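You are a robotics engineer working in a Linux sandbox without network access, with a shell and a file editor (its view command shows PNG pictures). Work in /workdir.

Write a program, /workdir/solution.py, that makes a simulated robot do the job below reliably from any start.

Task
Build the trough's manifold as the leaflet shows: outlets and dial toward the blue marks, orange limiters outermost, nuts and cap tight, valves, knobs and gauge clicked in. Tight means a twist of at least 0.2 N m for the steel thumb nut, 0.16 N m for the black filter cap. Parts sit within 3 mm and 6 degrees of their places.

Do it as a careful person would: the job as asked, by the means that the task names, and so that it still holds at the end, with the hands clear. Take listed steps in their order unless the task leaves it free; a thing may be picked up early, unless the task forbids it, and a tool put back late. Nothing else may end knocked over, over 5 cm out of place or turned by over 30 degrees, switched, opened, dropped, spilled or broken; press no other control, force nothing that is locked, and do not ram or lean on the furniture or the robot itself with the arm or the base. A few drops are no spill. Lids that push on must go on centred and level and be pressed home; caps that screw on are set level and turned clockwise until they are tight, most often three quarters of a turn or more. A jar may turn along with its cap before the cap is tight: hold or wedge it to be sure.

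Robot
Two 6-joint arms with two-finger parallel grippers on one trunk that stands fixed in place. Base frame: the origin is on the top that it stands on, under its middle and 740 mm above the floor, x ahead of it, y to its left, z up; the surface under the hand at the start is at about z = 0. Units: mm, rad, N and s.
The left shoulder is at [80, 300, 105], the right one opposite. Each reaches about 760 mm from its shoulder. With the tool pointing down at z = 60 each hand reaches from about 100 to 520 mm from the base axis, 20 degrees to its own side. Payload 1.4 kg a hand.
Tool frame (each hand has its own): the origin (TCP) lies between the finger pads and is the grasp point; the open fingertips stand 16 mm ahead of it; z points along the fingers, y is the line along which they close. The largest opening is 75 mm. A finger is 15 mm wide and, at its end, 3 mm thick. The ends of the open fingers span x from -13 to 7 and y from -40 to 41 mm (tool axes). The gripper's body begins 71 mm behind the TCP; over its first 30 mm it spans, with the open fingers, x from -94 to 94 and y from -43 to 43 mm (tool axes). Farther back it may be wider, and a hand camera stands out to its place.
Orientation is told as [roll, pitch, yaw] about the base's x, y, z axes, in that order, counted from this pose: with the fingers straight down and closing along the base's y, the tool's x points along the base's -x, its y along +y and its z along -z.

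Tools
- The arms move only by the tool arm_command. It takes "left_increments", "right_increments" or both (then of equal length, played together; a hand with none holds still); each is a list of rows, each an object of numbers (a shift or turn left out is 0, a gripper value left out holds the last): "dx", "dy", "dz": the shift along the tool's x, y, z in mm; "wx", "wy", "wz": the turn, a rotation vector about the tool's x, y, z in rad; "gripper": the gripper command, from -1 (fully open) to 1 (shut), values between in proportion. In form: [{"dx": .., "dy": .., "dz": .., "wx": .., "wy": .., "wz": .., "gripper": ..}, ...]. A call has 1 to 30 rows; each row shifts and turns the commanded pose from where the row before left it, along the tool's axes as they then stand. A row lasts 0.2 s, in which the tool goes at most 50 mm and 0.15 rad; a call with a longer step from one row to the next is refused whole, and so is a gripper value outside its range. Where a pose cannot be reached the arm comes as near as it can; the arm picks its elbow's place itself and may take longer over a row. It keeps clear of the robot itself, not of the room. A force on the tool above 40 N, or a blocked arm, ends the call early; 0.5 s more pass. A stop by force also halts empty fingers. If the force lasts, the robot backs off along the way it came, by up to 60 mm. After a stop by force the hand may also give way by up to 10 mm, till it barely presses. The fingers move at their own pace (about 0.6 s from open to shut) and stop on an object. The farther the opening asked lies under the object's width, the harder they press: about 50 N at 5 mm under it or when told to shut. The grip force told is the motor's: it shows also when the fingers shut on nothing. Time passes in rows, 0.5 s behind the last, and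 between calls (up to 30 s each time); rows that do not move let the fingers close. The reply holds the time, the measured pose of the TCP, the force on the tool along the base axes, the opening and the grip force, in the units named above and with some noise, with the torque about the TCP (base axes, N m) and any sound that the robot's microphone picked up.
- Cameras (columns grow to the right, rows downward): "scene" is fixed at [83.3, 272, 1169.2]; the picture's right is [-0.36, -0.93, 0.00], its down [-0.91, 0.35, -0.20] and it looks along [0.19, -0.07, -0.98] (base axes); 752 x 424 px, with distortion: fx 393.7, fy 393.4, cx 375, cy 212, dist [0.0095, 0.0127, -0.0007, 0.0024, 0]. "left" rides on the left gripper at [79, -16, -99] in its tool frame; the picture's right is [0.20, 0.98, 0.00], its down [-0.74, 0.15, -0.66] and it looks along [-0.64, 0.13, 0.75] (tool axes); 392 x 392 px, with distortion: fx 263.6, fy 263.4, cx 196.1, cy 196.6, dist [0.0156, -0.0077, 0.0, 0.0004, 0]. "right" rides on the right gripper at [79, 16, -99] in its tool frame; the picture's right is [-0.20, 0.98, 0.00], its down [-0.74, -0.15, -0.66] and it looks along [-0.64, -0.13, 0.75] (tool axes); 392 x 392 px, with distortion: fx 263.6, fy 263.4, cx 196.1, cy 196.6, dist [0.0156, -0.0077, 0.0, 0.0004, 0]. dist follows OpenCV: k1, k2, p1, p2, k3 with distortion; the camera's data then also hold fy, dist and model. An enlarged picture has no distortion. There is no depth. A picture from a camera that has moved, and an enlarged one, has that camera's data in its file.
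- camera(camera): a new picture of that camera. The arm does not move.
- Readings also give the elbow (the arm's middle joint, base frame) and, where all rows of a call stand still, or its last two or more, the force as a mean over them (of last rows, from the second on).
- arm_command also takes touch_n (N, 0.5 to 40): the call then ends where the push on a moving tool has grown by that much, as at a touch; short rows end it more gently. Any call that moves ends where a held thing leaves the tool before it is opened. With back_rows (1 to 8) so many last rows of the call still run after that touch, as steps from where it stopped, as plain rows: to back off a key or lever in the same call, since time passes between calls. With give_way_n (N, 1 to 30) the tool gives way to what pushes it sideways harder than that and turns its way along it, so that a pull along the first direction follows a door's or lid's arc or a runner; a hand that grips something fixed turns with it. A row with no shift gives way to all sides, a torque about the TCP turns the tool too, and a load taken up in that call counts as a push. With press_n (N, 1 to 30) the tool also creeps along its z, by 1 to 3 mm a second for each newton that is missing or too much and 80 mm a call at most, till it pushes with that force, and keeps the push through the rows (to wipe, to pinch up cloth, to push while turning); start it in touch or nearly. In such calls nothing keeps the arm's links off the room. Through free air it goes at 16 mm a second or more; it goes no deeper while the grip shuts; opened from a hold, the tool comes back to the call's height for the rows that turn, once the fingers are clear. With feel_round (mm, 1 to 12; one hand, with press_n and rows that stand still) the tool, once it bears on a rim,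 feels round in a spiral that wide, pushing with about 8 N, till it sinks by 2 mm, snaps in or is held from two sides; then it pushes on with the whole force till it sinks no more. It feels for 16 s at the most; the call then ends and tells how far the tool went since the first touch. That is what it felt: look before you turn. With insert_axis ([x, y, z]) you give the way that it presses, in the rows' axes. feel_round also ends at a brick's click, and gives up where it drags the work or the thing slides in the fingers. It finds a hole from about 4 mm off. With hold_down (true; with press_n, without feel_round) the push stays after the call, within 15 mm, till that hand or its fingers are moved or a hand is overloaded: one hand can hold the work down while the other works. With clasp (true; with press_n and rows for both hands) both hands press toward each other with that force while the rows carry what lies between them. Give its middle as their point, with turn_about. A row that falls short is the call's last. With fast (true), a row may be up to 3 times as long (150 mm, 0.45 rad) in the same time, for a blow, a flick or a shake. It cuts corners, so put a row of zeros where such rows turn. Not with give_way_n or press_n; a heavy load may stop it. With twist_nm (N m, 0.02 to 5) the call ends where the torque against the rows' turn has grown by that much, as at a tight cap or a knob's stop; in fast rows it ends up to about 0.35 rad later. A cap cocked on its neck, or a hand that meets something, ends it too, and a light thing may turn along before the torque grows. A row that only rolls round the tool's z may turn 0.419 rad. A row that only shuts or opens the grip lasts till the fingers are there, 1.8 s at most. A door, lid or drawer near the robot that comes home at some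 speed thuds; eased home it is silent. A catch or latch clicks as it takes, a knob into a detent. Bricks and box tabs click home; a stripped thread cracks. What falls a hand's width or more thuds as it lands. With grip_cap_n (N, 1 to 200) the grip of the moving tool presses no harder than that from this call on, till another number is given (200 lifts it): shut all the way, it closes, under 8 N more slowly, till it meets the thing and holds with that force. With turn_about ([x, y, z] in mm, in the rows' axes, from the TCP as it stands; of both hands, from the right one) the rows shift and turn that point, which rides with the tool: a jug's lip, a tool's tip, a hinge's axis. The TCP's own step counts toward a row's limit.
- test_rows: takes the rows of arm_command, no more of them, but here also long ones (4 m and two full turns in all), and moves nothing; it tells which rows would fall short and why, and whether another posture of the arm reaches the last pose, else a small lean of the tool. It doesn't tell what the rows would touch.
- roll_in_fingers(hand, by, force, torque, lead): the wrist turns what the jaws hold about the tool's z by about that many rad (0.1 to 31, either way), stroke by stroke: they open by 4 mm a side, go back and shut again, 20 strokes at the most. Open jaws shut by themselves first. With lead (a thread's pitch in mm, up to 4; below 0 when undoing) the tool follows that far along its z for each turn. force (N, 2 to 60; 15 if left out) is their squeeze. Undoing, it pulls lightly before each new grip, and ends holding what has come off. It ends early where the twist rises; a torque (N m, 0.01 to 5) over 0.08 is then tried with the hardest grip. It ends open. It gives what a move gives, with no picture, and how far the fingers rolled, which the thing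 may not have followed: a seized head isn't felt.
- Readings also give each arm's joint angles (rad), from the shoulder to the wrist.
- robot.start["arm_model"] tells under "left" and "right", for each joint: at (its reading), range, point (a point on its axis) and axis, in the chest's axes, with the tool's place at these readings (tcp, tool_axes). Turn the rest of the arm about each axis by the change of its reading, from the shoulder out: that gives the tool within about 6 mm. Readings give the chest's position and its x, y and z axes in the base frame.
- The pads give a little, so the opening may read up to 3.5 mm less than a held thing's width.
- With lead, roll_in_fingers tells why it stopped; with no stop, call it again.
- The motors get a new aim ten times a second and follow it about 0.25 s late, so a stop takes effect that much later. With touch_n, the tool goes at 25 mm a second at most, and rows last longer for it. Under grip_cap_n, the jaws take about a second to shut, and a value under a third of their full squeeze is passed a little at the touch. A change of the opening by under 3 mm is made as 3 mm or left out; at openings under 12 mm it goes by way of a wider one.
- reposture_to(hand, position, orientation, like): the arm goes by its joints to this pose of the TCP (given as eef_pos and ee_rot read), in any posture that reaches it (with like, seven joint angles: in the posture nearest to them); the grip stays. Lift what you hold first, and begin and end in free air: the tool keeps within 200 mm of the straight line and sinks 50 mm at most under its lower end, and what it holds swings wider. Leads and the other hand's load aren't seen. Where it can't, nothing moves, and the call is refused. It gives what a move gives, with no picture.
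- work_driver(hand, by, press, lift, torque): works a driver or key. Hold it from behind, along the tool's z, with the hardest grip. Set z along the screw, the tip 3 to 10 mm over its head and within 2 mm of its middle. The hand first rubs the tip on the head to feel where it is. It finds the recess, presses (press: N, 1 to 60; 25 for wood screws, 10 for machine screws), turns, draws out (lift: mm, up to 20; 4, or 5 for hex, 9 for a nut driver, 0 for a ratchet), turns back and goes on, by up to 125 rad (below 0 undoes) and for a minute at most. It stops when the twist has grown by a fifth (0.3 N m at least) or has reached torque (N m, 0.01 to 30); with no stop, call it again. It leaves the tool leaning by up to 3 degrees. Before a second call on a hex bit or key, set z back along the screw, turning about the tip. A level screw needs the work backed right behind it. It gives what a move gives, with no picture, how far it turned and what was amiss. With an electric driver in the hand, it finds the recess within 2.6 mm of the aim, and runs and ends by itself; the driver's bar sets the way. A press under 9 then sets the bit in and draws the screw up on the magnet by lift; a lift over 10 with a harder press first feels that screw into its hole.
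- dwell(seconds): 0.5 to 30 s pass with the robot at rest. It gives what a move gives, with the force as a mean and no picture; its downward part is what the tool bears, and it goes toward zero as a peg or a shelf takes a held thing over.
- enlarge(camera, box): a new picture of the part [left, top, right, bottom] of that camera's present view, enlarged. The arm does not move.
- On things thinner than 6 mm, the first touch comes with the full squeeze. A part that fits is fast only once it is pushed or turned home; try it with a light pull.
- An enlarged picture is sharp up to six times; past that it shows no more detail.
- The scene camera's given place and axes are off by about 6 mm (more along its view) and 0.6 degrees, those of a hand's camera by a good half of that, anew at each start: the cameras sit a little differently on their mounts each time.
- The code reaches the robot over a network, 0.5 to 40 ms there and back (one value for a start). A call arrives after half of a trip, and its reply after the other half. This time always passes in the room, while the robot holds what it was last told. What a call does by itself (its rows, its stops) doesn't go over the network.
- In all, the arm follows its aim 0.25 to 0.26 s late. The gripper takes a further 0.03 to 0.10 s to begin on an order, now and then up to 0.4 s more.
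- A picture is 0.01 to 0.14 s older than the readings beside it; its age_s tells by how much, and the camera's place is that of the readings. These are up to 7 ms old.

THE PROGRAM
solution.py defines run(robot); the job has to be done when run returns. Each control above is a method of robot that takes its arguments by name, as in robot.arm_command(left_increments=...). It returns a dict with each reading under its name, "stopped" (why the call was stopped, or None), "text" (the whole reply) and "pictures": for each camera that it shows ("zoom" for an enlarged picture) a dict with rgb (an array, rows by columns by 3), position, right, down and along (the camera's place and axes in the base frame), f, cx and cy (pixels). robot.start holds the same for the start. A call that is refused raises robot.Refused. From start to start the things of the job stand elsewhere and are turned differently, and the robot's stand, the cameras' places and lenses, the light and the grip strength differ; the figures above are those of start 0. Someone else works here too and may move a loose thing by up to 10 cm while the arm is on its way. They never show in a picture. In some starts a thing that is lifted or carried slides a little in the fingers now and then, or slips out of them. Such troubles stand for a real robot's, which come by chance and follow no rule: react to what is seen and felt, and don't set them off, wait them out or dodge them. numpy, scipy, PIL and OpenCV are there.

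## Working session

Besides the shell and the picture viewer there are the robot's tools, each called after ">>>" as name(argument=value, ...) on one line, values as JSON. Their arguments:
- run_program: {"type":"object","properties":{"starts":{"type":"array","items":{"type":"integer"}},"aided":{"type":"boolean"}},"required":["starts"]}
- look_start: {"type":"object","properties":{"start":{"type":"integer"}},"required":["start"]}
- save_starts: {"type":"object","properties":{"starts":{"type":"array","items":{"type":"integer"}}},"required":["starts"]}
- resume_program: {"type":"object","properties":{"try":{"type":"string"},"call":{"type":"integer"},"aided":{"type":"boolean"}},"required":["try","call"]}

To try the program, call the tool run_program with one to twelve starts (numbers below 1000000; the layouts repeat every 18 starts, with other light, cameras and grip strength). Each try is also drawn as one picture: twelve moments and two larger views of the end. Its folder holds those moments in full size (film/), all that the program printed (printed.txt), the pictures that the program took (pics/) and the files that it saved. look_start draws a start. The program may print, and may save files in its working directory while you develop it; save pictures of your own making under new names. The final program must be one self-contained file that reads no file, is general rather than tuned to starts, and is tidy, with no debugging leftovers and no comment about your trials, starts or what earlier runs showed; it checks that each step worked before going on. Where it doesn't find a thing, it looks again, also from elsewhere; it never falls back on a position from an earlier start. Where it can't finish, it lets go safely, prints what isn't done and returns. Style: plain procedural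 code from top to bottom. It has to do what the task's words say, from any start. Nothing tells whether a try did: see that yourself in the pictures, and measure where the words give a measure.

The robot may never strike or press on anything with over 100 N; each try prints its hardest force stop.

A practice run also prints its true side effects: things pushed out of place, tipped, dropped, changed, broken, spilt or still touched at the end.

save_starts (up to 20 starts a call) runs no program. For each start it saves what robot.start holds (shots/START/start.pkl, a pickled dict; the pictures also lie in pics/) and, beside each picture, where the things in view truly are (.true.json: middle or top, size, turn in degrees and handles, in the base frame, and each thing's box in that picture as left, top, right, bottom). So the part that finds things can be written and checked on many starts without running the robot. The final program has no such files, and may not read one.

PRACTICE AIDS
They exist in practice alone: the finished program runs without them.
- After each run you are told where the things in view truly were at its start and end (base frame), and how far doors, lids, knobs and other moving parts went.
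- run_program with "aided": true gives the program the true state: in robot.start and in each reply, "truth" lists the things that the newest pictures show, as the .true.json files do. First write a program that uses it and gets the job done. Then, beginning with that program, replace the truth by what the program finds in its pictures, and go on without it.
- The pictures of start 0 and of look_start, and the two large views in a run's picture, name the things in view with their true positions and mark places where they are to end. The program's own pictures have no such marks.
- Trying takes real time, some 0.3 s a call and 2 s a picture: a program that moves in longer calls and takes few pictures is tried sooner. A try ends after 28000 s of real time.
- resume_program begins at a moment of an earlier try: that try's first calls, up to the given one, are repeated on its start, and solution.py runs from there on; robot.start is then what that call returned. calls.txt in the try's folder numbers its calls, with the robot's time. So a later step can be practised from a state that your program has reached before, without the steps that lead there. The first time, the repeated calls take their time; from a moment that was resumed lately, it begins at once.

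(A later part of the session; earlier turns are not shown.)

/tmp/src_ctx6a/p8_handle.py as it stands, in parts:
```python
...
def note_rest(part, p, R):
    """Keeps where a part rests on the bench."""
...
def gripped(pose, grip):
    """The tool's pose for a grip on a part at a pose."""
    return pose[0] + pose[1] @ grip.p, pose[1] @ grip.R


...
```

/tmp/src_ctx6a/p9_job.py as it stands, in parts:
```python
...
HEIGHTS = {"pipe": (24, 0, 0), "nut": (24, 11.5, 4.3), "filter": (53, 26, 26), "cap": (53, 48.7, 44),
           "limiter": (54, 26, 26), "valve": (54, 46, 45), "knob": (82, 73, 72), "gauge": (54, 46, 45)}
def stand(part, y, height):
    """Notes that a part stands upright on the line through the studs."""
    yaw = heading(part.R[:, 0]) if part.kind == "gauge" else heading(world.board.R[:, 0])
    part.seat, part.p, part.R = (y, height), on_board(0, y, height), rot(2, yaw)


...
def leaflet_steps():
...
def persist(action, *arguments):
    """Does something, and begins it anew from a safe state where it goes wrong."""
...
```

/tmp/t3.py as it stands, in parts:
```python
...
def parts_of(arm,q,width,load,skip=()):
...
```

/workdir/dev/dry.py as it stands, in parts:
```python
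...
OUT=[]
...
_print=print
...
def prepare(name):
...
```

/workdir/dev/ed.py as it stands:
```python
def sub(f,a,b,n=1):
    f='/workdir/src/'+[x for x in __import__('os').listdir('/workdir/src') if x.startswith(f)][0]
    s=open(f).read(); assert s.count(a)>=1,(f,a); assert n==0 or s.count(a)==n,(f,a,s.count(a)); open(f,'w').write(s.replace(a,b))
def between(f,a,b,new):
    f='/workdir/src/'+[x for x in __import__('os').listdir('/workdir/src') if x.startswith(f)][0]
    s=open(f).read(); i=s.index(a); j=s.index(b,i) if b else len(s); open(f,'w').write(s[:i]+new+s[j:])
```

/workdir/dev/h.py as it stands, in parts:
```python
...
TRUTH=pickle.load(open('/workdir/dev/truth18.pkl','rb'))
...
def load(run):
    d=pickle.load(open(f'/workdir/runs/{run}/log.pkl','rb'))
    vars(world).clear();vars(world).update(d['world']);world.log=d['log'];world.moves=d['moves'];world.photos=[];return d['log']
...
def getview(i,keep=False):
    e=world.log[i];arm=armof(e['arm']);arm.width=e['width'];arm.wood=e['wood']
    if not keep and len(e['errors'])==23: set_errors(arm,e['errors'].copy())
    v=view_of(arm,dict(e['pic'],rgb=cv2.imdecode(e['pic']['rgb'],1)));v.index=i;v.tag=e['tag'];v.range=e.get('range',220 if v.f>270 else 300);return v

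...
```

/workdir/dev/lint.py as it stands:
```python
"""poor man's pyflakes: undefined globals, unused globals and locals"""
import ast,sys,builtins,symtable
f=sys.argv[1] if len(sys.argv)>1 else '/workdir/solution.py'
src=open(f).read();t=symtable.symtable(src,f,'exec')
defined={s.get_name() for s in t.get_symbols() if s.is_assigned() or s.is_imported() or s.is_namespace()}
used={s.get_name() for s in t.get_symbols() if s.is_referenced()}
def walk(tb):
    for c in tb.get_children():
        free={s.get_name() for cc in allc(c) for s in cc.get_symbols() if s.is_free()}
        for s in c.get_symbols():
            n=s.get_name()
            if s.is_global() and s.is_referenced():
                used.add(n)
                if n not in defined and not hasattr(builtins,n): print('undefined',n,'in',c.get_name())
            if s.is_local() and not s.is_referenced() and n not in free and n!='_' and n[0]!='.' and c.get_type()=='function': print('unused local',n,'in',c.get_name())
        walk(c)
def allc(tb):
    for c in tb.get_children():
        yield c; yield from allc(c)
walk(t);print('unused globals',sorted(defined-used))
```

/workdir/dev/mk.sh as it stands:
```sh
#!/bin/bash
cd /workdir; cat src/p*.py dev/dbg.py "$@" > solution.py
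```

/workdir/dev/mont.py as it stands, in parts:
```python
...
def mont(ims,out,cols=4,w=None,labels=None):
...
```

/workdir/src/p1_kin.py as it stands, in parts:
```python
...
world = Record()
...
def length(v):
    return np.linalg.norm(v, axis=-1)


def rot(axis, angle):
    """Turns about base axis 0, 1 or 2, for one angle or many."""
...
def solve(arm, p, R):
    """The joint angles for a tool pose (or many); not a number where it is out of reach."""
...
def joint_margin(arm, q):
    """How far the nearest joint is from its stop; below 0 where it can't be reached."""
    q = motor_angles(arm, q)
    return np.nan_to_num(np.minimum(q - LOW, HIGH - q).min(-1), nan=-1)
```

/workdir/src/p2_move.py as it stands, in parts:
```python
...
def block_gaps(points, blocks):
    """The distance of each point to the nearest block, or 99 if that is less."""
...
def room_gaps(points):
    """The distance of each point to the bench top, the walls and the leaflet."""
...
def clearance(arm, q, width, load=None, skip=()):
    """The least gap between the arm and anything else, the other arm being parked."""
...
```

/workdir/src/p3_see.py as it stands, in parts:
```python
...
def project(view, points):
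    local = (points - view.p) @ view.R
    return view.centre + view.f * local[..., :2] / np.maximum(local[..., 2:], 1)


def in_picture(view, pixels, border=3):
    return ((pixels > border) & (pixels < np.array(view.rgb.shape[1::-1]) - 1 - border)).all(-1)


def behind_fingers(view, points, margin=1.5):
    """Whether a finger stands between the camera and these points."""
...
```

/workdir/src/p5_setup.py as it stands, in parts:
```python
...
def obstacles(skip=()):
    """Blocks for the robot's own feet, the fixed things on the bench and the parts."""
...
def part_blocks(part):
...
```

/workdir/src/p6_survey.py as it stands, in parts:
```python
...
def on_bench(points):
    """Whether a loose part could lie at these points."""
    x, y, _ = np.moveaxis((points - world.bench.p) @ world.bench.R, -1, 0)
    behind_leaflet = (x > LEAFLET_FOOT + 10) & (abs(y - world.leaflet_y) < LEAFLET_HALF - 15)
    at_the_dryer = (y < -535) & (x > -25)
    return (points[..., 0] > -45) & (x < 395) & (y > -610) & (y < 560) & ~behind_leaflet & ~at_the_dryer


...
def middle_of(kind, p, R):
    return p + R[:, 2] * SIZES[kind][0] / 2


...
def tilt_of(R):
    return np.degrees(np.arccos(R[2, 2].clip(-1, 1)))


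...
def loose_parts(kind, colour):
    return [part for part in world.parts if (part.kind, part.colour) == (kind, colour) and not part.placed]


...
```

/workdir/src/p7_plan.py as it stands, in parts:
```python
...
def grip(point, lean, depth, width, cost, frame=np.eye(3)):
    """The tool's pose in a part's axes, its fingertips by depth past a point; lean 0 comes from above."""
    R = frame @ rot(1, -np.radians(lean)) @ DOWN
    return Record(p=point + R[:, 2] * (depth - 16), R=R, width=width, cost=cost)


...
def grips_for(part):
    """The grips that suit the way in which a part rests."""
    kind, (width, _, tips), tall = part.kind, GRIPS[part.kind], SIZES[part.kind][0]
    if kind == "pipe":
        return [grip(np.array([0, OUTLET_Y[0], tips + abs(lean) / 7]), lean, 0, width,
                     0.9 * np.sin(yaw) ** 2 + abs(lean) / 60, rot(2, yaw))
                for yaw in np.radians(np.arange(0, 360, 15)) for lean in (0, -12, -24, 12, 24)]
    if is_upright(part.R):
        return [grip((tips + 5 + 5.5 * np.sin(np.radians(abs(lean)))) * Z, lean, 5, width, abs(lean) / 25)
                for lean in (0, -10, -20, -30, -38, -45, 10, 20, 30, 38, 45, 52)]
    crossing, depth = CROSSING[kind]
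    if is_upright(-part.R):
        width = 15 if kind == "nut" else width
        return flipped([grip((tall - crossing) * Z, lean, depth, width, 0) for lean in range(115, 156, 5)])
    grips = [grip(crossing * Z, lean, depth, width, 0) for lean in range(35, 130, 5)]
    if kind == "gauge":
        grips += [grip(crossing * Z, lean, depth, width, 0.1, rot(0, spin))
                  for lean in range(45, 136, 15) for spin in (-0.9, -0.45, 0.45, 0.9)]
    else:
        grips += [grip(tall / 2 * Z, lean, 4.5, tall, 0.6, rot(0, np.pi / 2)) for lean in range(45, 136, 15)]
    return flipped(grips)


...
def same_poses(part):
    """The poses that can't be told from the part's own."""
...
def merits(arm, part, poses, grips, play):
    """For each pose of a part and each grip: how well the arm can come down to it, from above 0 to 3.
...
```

```bash
cd /workdir; cat > /tmp/t6.py <<'E'
import sys; sys.argv=sys.argv[:1]; exec(open('/tmp/t3.py').read())
vars(world).update(pickle.load(open('/tmp/u14.pkl','rb')))
for at in ((385,-97),(78,-61)):
    part=min(world.parts,key=lambda p:length(p.p[:2]-at)); G=grips_for(part); _print(at,part.R[:,2])
    for arm in world.arms:
        m=merits(arm,part,same_poses(part),G,16); _print(arm.name,m.max())
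        c=[]
        for g in G:
            p,R=gripped((part.p,part.R),g); q=solve(arm,p,R)
            if joint_margin(arm,q)>0: c.append((clearance(arm,q,g.width+16,skip=[part]),parts_of(arm,q,g.width+16,None,[part]),g.width,round(tilt_of(-R))))
        for x in sorted(c,key=lambda x:-x[0])[:5]: _print('   ',*x[1:])
log=load('032_start14'); prepare('032_start14_00end'); world.log=log; ims=[]
for pt in ((395,-110,10),(60,-61,10)):
    c=[]
    for i,e in enumerate(log):
        if e['pic']['f']<270:
            v=getview(i); px=project(v,np.array(pt,float))
            if in_picture(v,px,50) and (np.array(pt)-v.p)@v.R[:,2]>0 and not behind_fingers(v,np.array([pt],float))[0]: c.append((length(v.p-pt),i))
    for _,i in sorted(c)[:3]: ims.append(cv2.resize(getview(i).rgb[:,:,::-1],None,fx=1.3,fy=1.3))
mont(ims,'/tmp/a.png',3,None,None)
E
python /tmp/t6.py
```

```text
(385, -97) [ 0.58 -0.82 -0.  ]
left 0.0
    room 4@24 blk -5@46 [ 383. -146.  112.] own 232 other 212 marg 1.06 24 35
    room 4@24 blk -13@46 [ 388. -153.  110.] own 231 other 200 marg 0.90 24 30
    room 5@24 blk -20@46 [ 393. -160.  107.] own 217 other 191 marg 0.71 24 25
    room 5@24 blk -23@46 [ 397. -167.  104.] own 192 other 183 marg 0.48 24 20
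    room 5@24 blk -28@46 [ 402. -173.   99.] own 157 other 178 marg 0.09 24 15
right 0.0
    room 5@2 blk -2@54 [ 410. -161.  138.] own 186 other 256 marg 0.52 24 15
    room 5@2 blk -3@32 [402. -81.  17.] own 186 other 247 marg 0.52 24 20
    room 4@2 blk -5@32 [401. -80.  15.] own 186 other 239 marg 0.51 24 25
    room 4@24 blk -5@46 [ 383. -146.  112.] own 184 other 273 marg 0.34 24 35
    room 7@24 blk -6@45 [ 420. -140.   89.] own 139 other 326 marg 0.41 37 0
(78, -61) [ 1.   -0.09  0.  ]
left 3.0
    room 6@2 blk 7@54 [ 26. -72. 128.] own 185 other 120 marg 0.48 24 5
    room 5@26 blk 12@54 [ 36. -73. 133.] own 185 other 120 marg 0.45 24 10
    room 5@2 blk 18@54 [ 47. -74. 138.] own 184 other 122 marg 0.42 24 15
    room 5@2 blk 25@54 [ 58. -75. 142.] own 183 other 123 marg 0.38 24 20
    room 4@0 blk 9@47 [ 59. -29. 121.] own 175 other 115 marg 0.07 24 30
right 2.8544589681761807
    room 5@26 blk 5@54 [ 61. -43. 142.] own 127 other 250 marg 0.58 24 20
    room 4@0 blk 6@54 [  68. -195.   34.] own 35 other 270 marg 0.20 37 45
    room 4@0 blk 9@47 [ 59. -29. 121.] own 119 other 242 marg 0.20 24 30
    room 4@26 blk 15@54 [ 72. -44. 145.] own 129 other 252 marg 0.55 24 25
    room 5@0 blk 4@22 [ 62. -31. 111.] own 27 other 241 marg 0.44 37 30
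```

View /tmp/a.png

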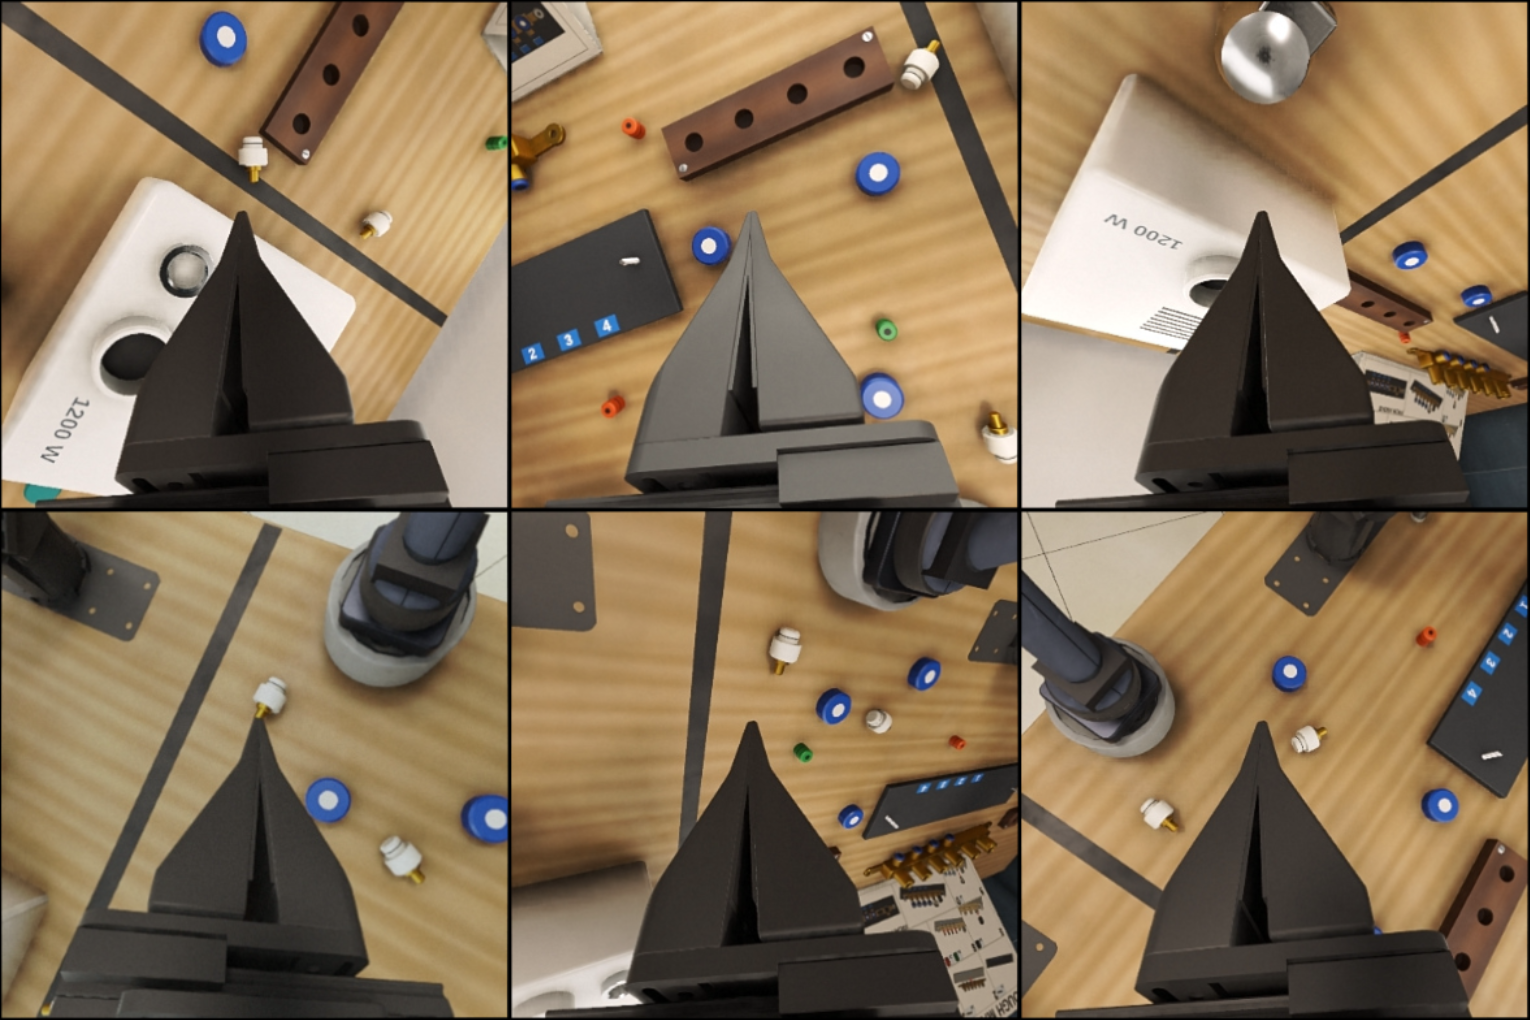

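```bash
cd /workdir; cat > /tmp/t5.py <<'E'
import sys; __name__='x'; exec(open('/workdir/dev/dry.py').read())
for s in range(18):
    for t in TRUTH[s]:
        if 'dryer' in t['name'] or 'board' in t['name'] or 'nozzle' in t['name']: _print(s,t)
ims=[]
for s in (14,1,2,3,4,12,13,15,8):
    log=load(f'032_start{s}'); prepare(f'032_start{s}_00end'); world.log=log
    B=world.bench; c=[]
    def box(hx,hy,z): return np.array([[80+a*hx,-625+b*hy,z] for a,b in ((1,1),(1,-1),(-1,-1),(-1,1))])@B.R.T+B.p
    for i,e in enumerate(log):
        if e['pic']['f']<270:
            v=getview(i); P=np.vstack([box(87,97,0)[[0,3]],box(87,97,112),box(0,97,112)]); px=project(v,P)
            ok=in_picture(v,px,5)&((P-v.p)@v.R[:,2]>0)&~behind_fingers(v,P); c.append((-ok.sum()+length(v.p-P.mean(0))/200,i))
    v=getview(sorted(c)[0][1]); im=cv2.resize(v.rgb[:,:,::-1],None,fx=1.4,fy=1.4)
    for z,col in ((0,(0,255,0)),(112,(0,0,255))):
        cv2.polylines(im,[np.rint(project(v,box(87,97,z))*1.4).astype(np.int32)],True,col,1)
    ims.append(im)
mont(ims,'/tmp/a.png',3,None,None)
E
python /tmp/t5.py
```

```text
10 {'name': 'white dryer cover', 'centre': [415.0, -265.0, 56.0], 'size': [195.0, 175.0, 112.0], 'yaw': -90.0, 'tilt': 0, 'foot_top_z': [0.0, 112.0], 'box': [546, 245, 727, 403]}
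10 {'name': 'manifold board', 'centre': [327.0, 360.0, 18.0], 'size': [400.0, 105.0, 36.0], 'yaw': -90.0, 'tilt': 0, 'foot_top_z': [0.0, 36.0], 'box': [245, 190, 394, 267]}
10 {'name': 'air nozzle', 'centre': [255.0, -310.0, 21.0], 'size': [54.0, 64.0, 42.0], 'yaw': -90.0, 'tilt': 0, 'foot_top_z': [0.0, 42.0], 'box': [558, 370, 613, 423]}
11 {'name': 'air nozzle', 'centre': [255.0, -810.0, 21.0], 'size': [54.0, 64.0, 42.0], 'yaw': -90.0, 'tilt': 0, 'foot_top_z': [0.0, 42.0], 'box': [757, 382, 761, 406]}
14 {'name': 'white dryer cover', 'centre': [415.0, -265.0, 56.0], 'size': [195.0, 175.0, 112.0], 'yaw': -90.0, 'tilt': 0, 'foot_top_z': [0.0, 112.0], 'box': [552, 232, 740, 367]}
14 {'name': 'manifold board', 'centre': [327.0, 360.0, 18.0], 'size': [400.0, 105.0, 36.0], 'yaw': -90.0, 'tilt': 0, 'foot_top_z': [0.0, 36.0], 'box': [274, 193, 405, 258]}
```

View /tmp/a.png

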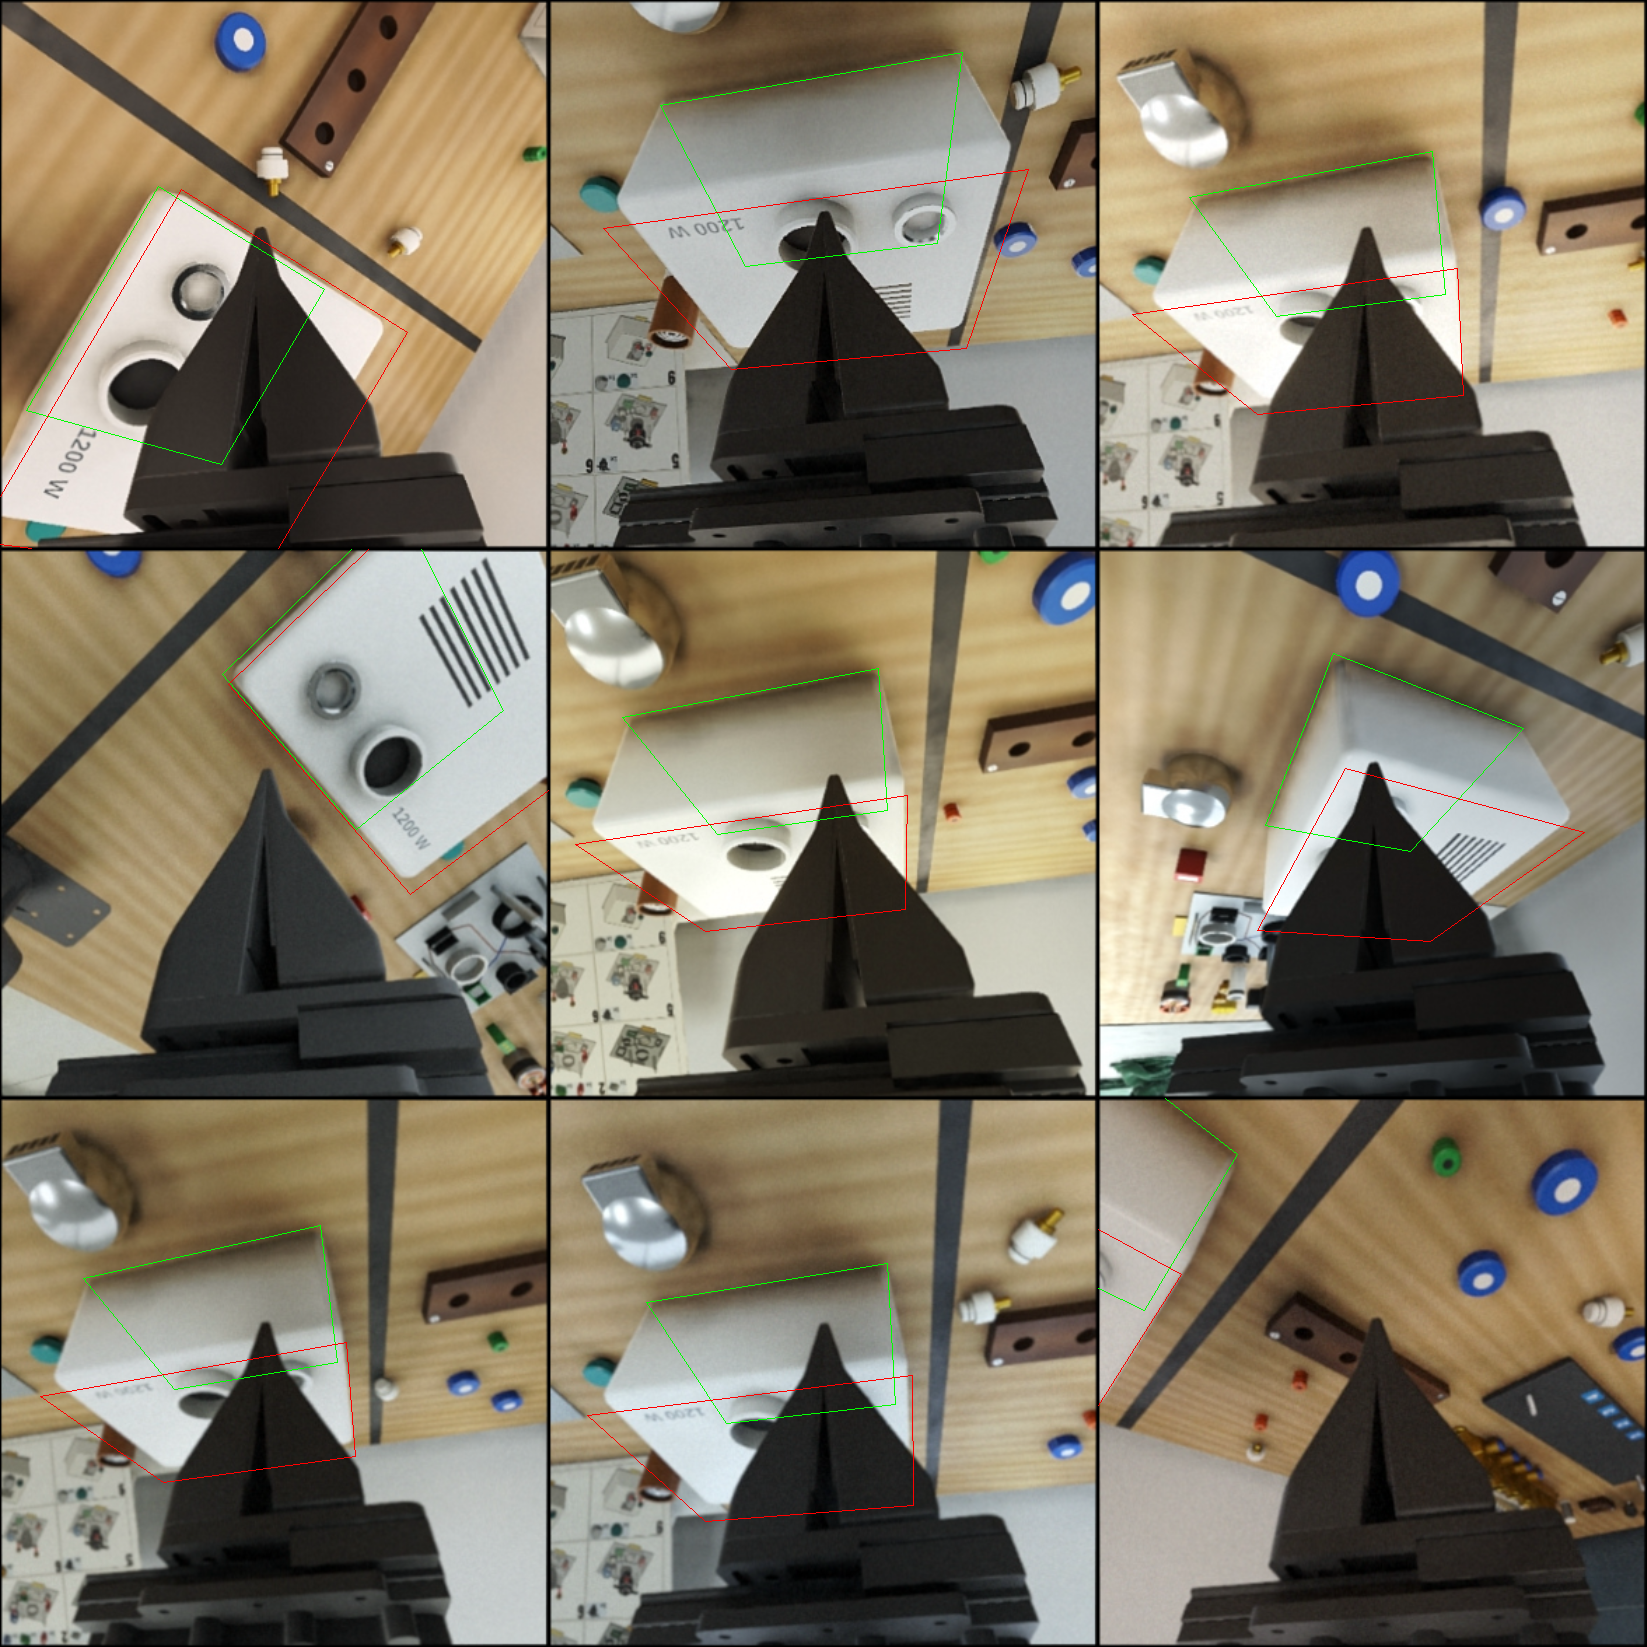

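```bash
cd /workdir; cat > /tmp/e.py <<'E'
import sys; sys.path.insert(0,'dev')
from ed import *
between('p4','NEIGHBOURS = [','\n\n\ndef pipe_shape','''NEIGHBOURS = [((5, -540), (155, -540), 14, 103), ((5, -540), (5, -710), 14, 103), ((155, -540), (155, -710), 14, 103),
              ((80, -620), (80, -1200), 90, 103), ((38, -575), (50, -632), 32, 114), ((-85, -670), (-85, -1200), 45, 45)]''')
E
python /tmp/e.py; python dev/dry.py 032_start14_00end
cat > /tmp/t7.py <<'E'
# random single parts anywhere on the bench: can they be fetched and set?
import sys; sys.argv=sys.argv[:1]+sys.argv[1:]; A=sys.argv[1:]; __name__='x'; exec(open('/workdir/dev/dry.py').read())
rng=np.random.default_rng(int(A[0]))
for s in A[1:]:
    prepare(f'032_start{s}_00end'); base=pickle.dumps(vars(world))
    for rep in range(3):
        vars(world).update(pickle.loads(base)); OUT.clear(); t0=time.time()
        for part in world.parts:
            if part.kind=='pipe': continue
            for _ in range(50):
                d=rng.uniform(30,100)*rot(2,rng.uniform(0,7))[:,0]; T=rot(2,rng.uniform(-3,3)); m=middle_of(part.kind,part.p,part.R)
                p=m+d+T@(part.p-m); R=T@part.R; new=Record(**dict(vars(part),p=p,R=R)); b=part_blocks(new)[0]
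                pts=np.array([[*b[:2],1],[*b[2:4],1]])
                if on_bench(pts).all() and block_gaps(pts,obstacles([part])).min()>b[4]+6 and room_gaps(pts+50*Z).min()>b[4]+15 and min(length(m+d-a.base) for a in world.arms)<640:
                    note_rest(part,p,R); break
        for step in leaflet_steps():
            try: persist(do_step,step)
            except Trouble:
                OUT.append('FAILED '+str([(p.p.round(),p.R[:,2].round(1),((p.p-world.bench.p)@world.bench.R).round()) for p in loose_parts(step.kind,step.colour)]))
                pickle.dump(vars(world),open(f'/tmp/f{s}_{rep}.pkl','wb'))
                step.part=step.part or loose_parts(step.kind,step.colour)[0]; stand(step.part,step.y,HEIGHTS[step.kind][2]); step.part.placed=True
        _print(s,rep,round(time.time()-t0),sum(o=='+' for o in OUT),'relays',[o for o in dict.fromkeys(OUT) if o[:2] in('!!','FA')],flush=True)
E
(timeout 560 python /tmp/t7.py 1 1 2 3 4 6 8 > /tmp/d1.txt 2>&1 &  timeout 560 python /tmp/t7.py 2 9 12 13 14 15 16 > /tmp/d2.txt 2>&1; wait); cat /tmp/d1.txt /tmp/d2.txt
```

```text
032_start14_00end 24 pip:l2.7/12>12 nut:l3.0/37>40 scl27 nut:l3.0/42>35 scl23 fil:l3.0/0>0 cap:l3.0/0>0 scl31 lim:l3.0/0>0 lim:l3.0/0>0 lim:l1.1/38>38 lim:l3.0/0>0 val:l3.0/30>60 val:l2.8/25>65 val:l2.9/35>35 + val:l3.0/20>70 val:r2.3/30>30 + val:r3.0/20>70 kno:l3.0/0>0 kno:l3.0/0>0 kno:l3.0/0>0 kno:l2.8/0>0 gau:l3.0/45>45 gl-2.27
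1 0 17 2 relays []
1 1 16 3 relays ['!!Setback: no free way for the right arm']
1 2 14 3 relays []
2 0 12 2 relays ['!!Setback: no nut can be taken to its place', 'FAILED [(array([629., 561.,   7.]), array([0.2, 0.9, 0.2]), array([291., 303.,   7.]))]']
2 1 6 0 relays []
2 2 9 1 relays []
3 0 7 1 relays []
3 1 19 3 relays []
3 2 8 1 relays ['!!Setback: no nut can be taken to its place', 'FAILED [(array([587., 551.,   7.]), array([-0.7,  0.7,  0.2]), array([253., 338.,   7.]))]']
4 0 11 3 relays []
4 1 18 4 relays []
4 2 17 1 relays []
6 0 23 3 relays []
6 1 22 2 relays ['!!Setback: no limiter can be taken to its place', 'FAILED [(array([ 118., -347.,    0.]), array([0., 0., 1.]), array([-217., -406.,    0.]))]']
6 2 12 2 relays []
8 0 11 2 relays []
8 1 10 2 relays []
8 2 17 2 relays []
9 0 12 1 relays ['!!Setback: no valve can be taken to its place', 'FAILED [(array([636., -97.,  12.]), array([0.9, 0.5, 0. ]), array([ 300., -256.,   12.]))]']
9 1 13 2 relays []
9 2 15 3 relays []
12 0 19 3 relays []
12 1 31 4 relays ['!!Setback: no free way for the right arm']
12 2 23 2 relays []
13 0 21 3 relays []
13 1 76 2 relays []
13 2 24 4 relays []
14 0 12 0 relays []
14 1 28 3 relays []
14 2 16 4 relays []
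15 0 19 1 relays []
15 1 9 2 relays ['!!Setback: poise out of reach']
15 2 32 2 relays ['!!Setback: no free way for the right arm']
16 0 13 1 relays []
16 1 13 1 relays []
16 2 7 1 relays []
```

```bash
cd /workdir; cat > /tmp/e.py <<'E'
import sys; sys.path.insert(0,'dev')
from ed import *
sub('p7','''        grips += [grip(tall / 2 * Z, lean, 4.5, tall, 0.6, rot(0, np.pi / 2)) for lean in range(45, 136, 15)]''',
'''        grips += [grip(tall / 2 * Z, lean, 4.5, tall, 0.6, rot(0, np.pi / 2)) for lean in range(38, 143, 13)]''')
E
python /tmp/e.py; dev/mk.sh; python dev/lint.py
```

```text
unused local width in hand_balls
unused local x in hand_balls
unused local z in hand_balls
unused local radius in hand_balls
unused local gap in hand_balls
unused local drawn_in in travel
unused local hidden in lathe
unused local reach in joined
unused local smooth in slopes_of
unused local directions in slide_search
unused local maps in colour_share
unused local spread in find_shape
unused local colour in pipe_shape
unused local corners in pipe_shape
unused local pose in blocks_at
unused local x in flat_box
unused local y in flat_box
unused local half_y in flat_box
unused local top in flat_box
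unused local point in ground_under
unused local radii in would_show
unused local middle in resting_poses
unused local height in resting_poses
unused local view in identify
unused local ground in identify
unused local spread in identify
unused local key in genexpr
unused local kind in loose_parts
unused local colour in loose_parts
unused local b in gather_parts
unused local form in fit_in_photos
unused local R in fit_in_photos
unused local spread in fit_in_photos
unused local way in find_pipe
unused local first in find_pipe
unused local costs in look_at
unused local tips in grips_for
unused local tall in grips_for
unused local crossing in grips_for
unused local depth in grips_for
unused local ease in turning_runs
unused globals ['run']
```

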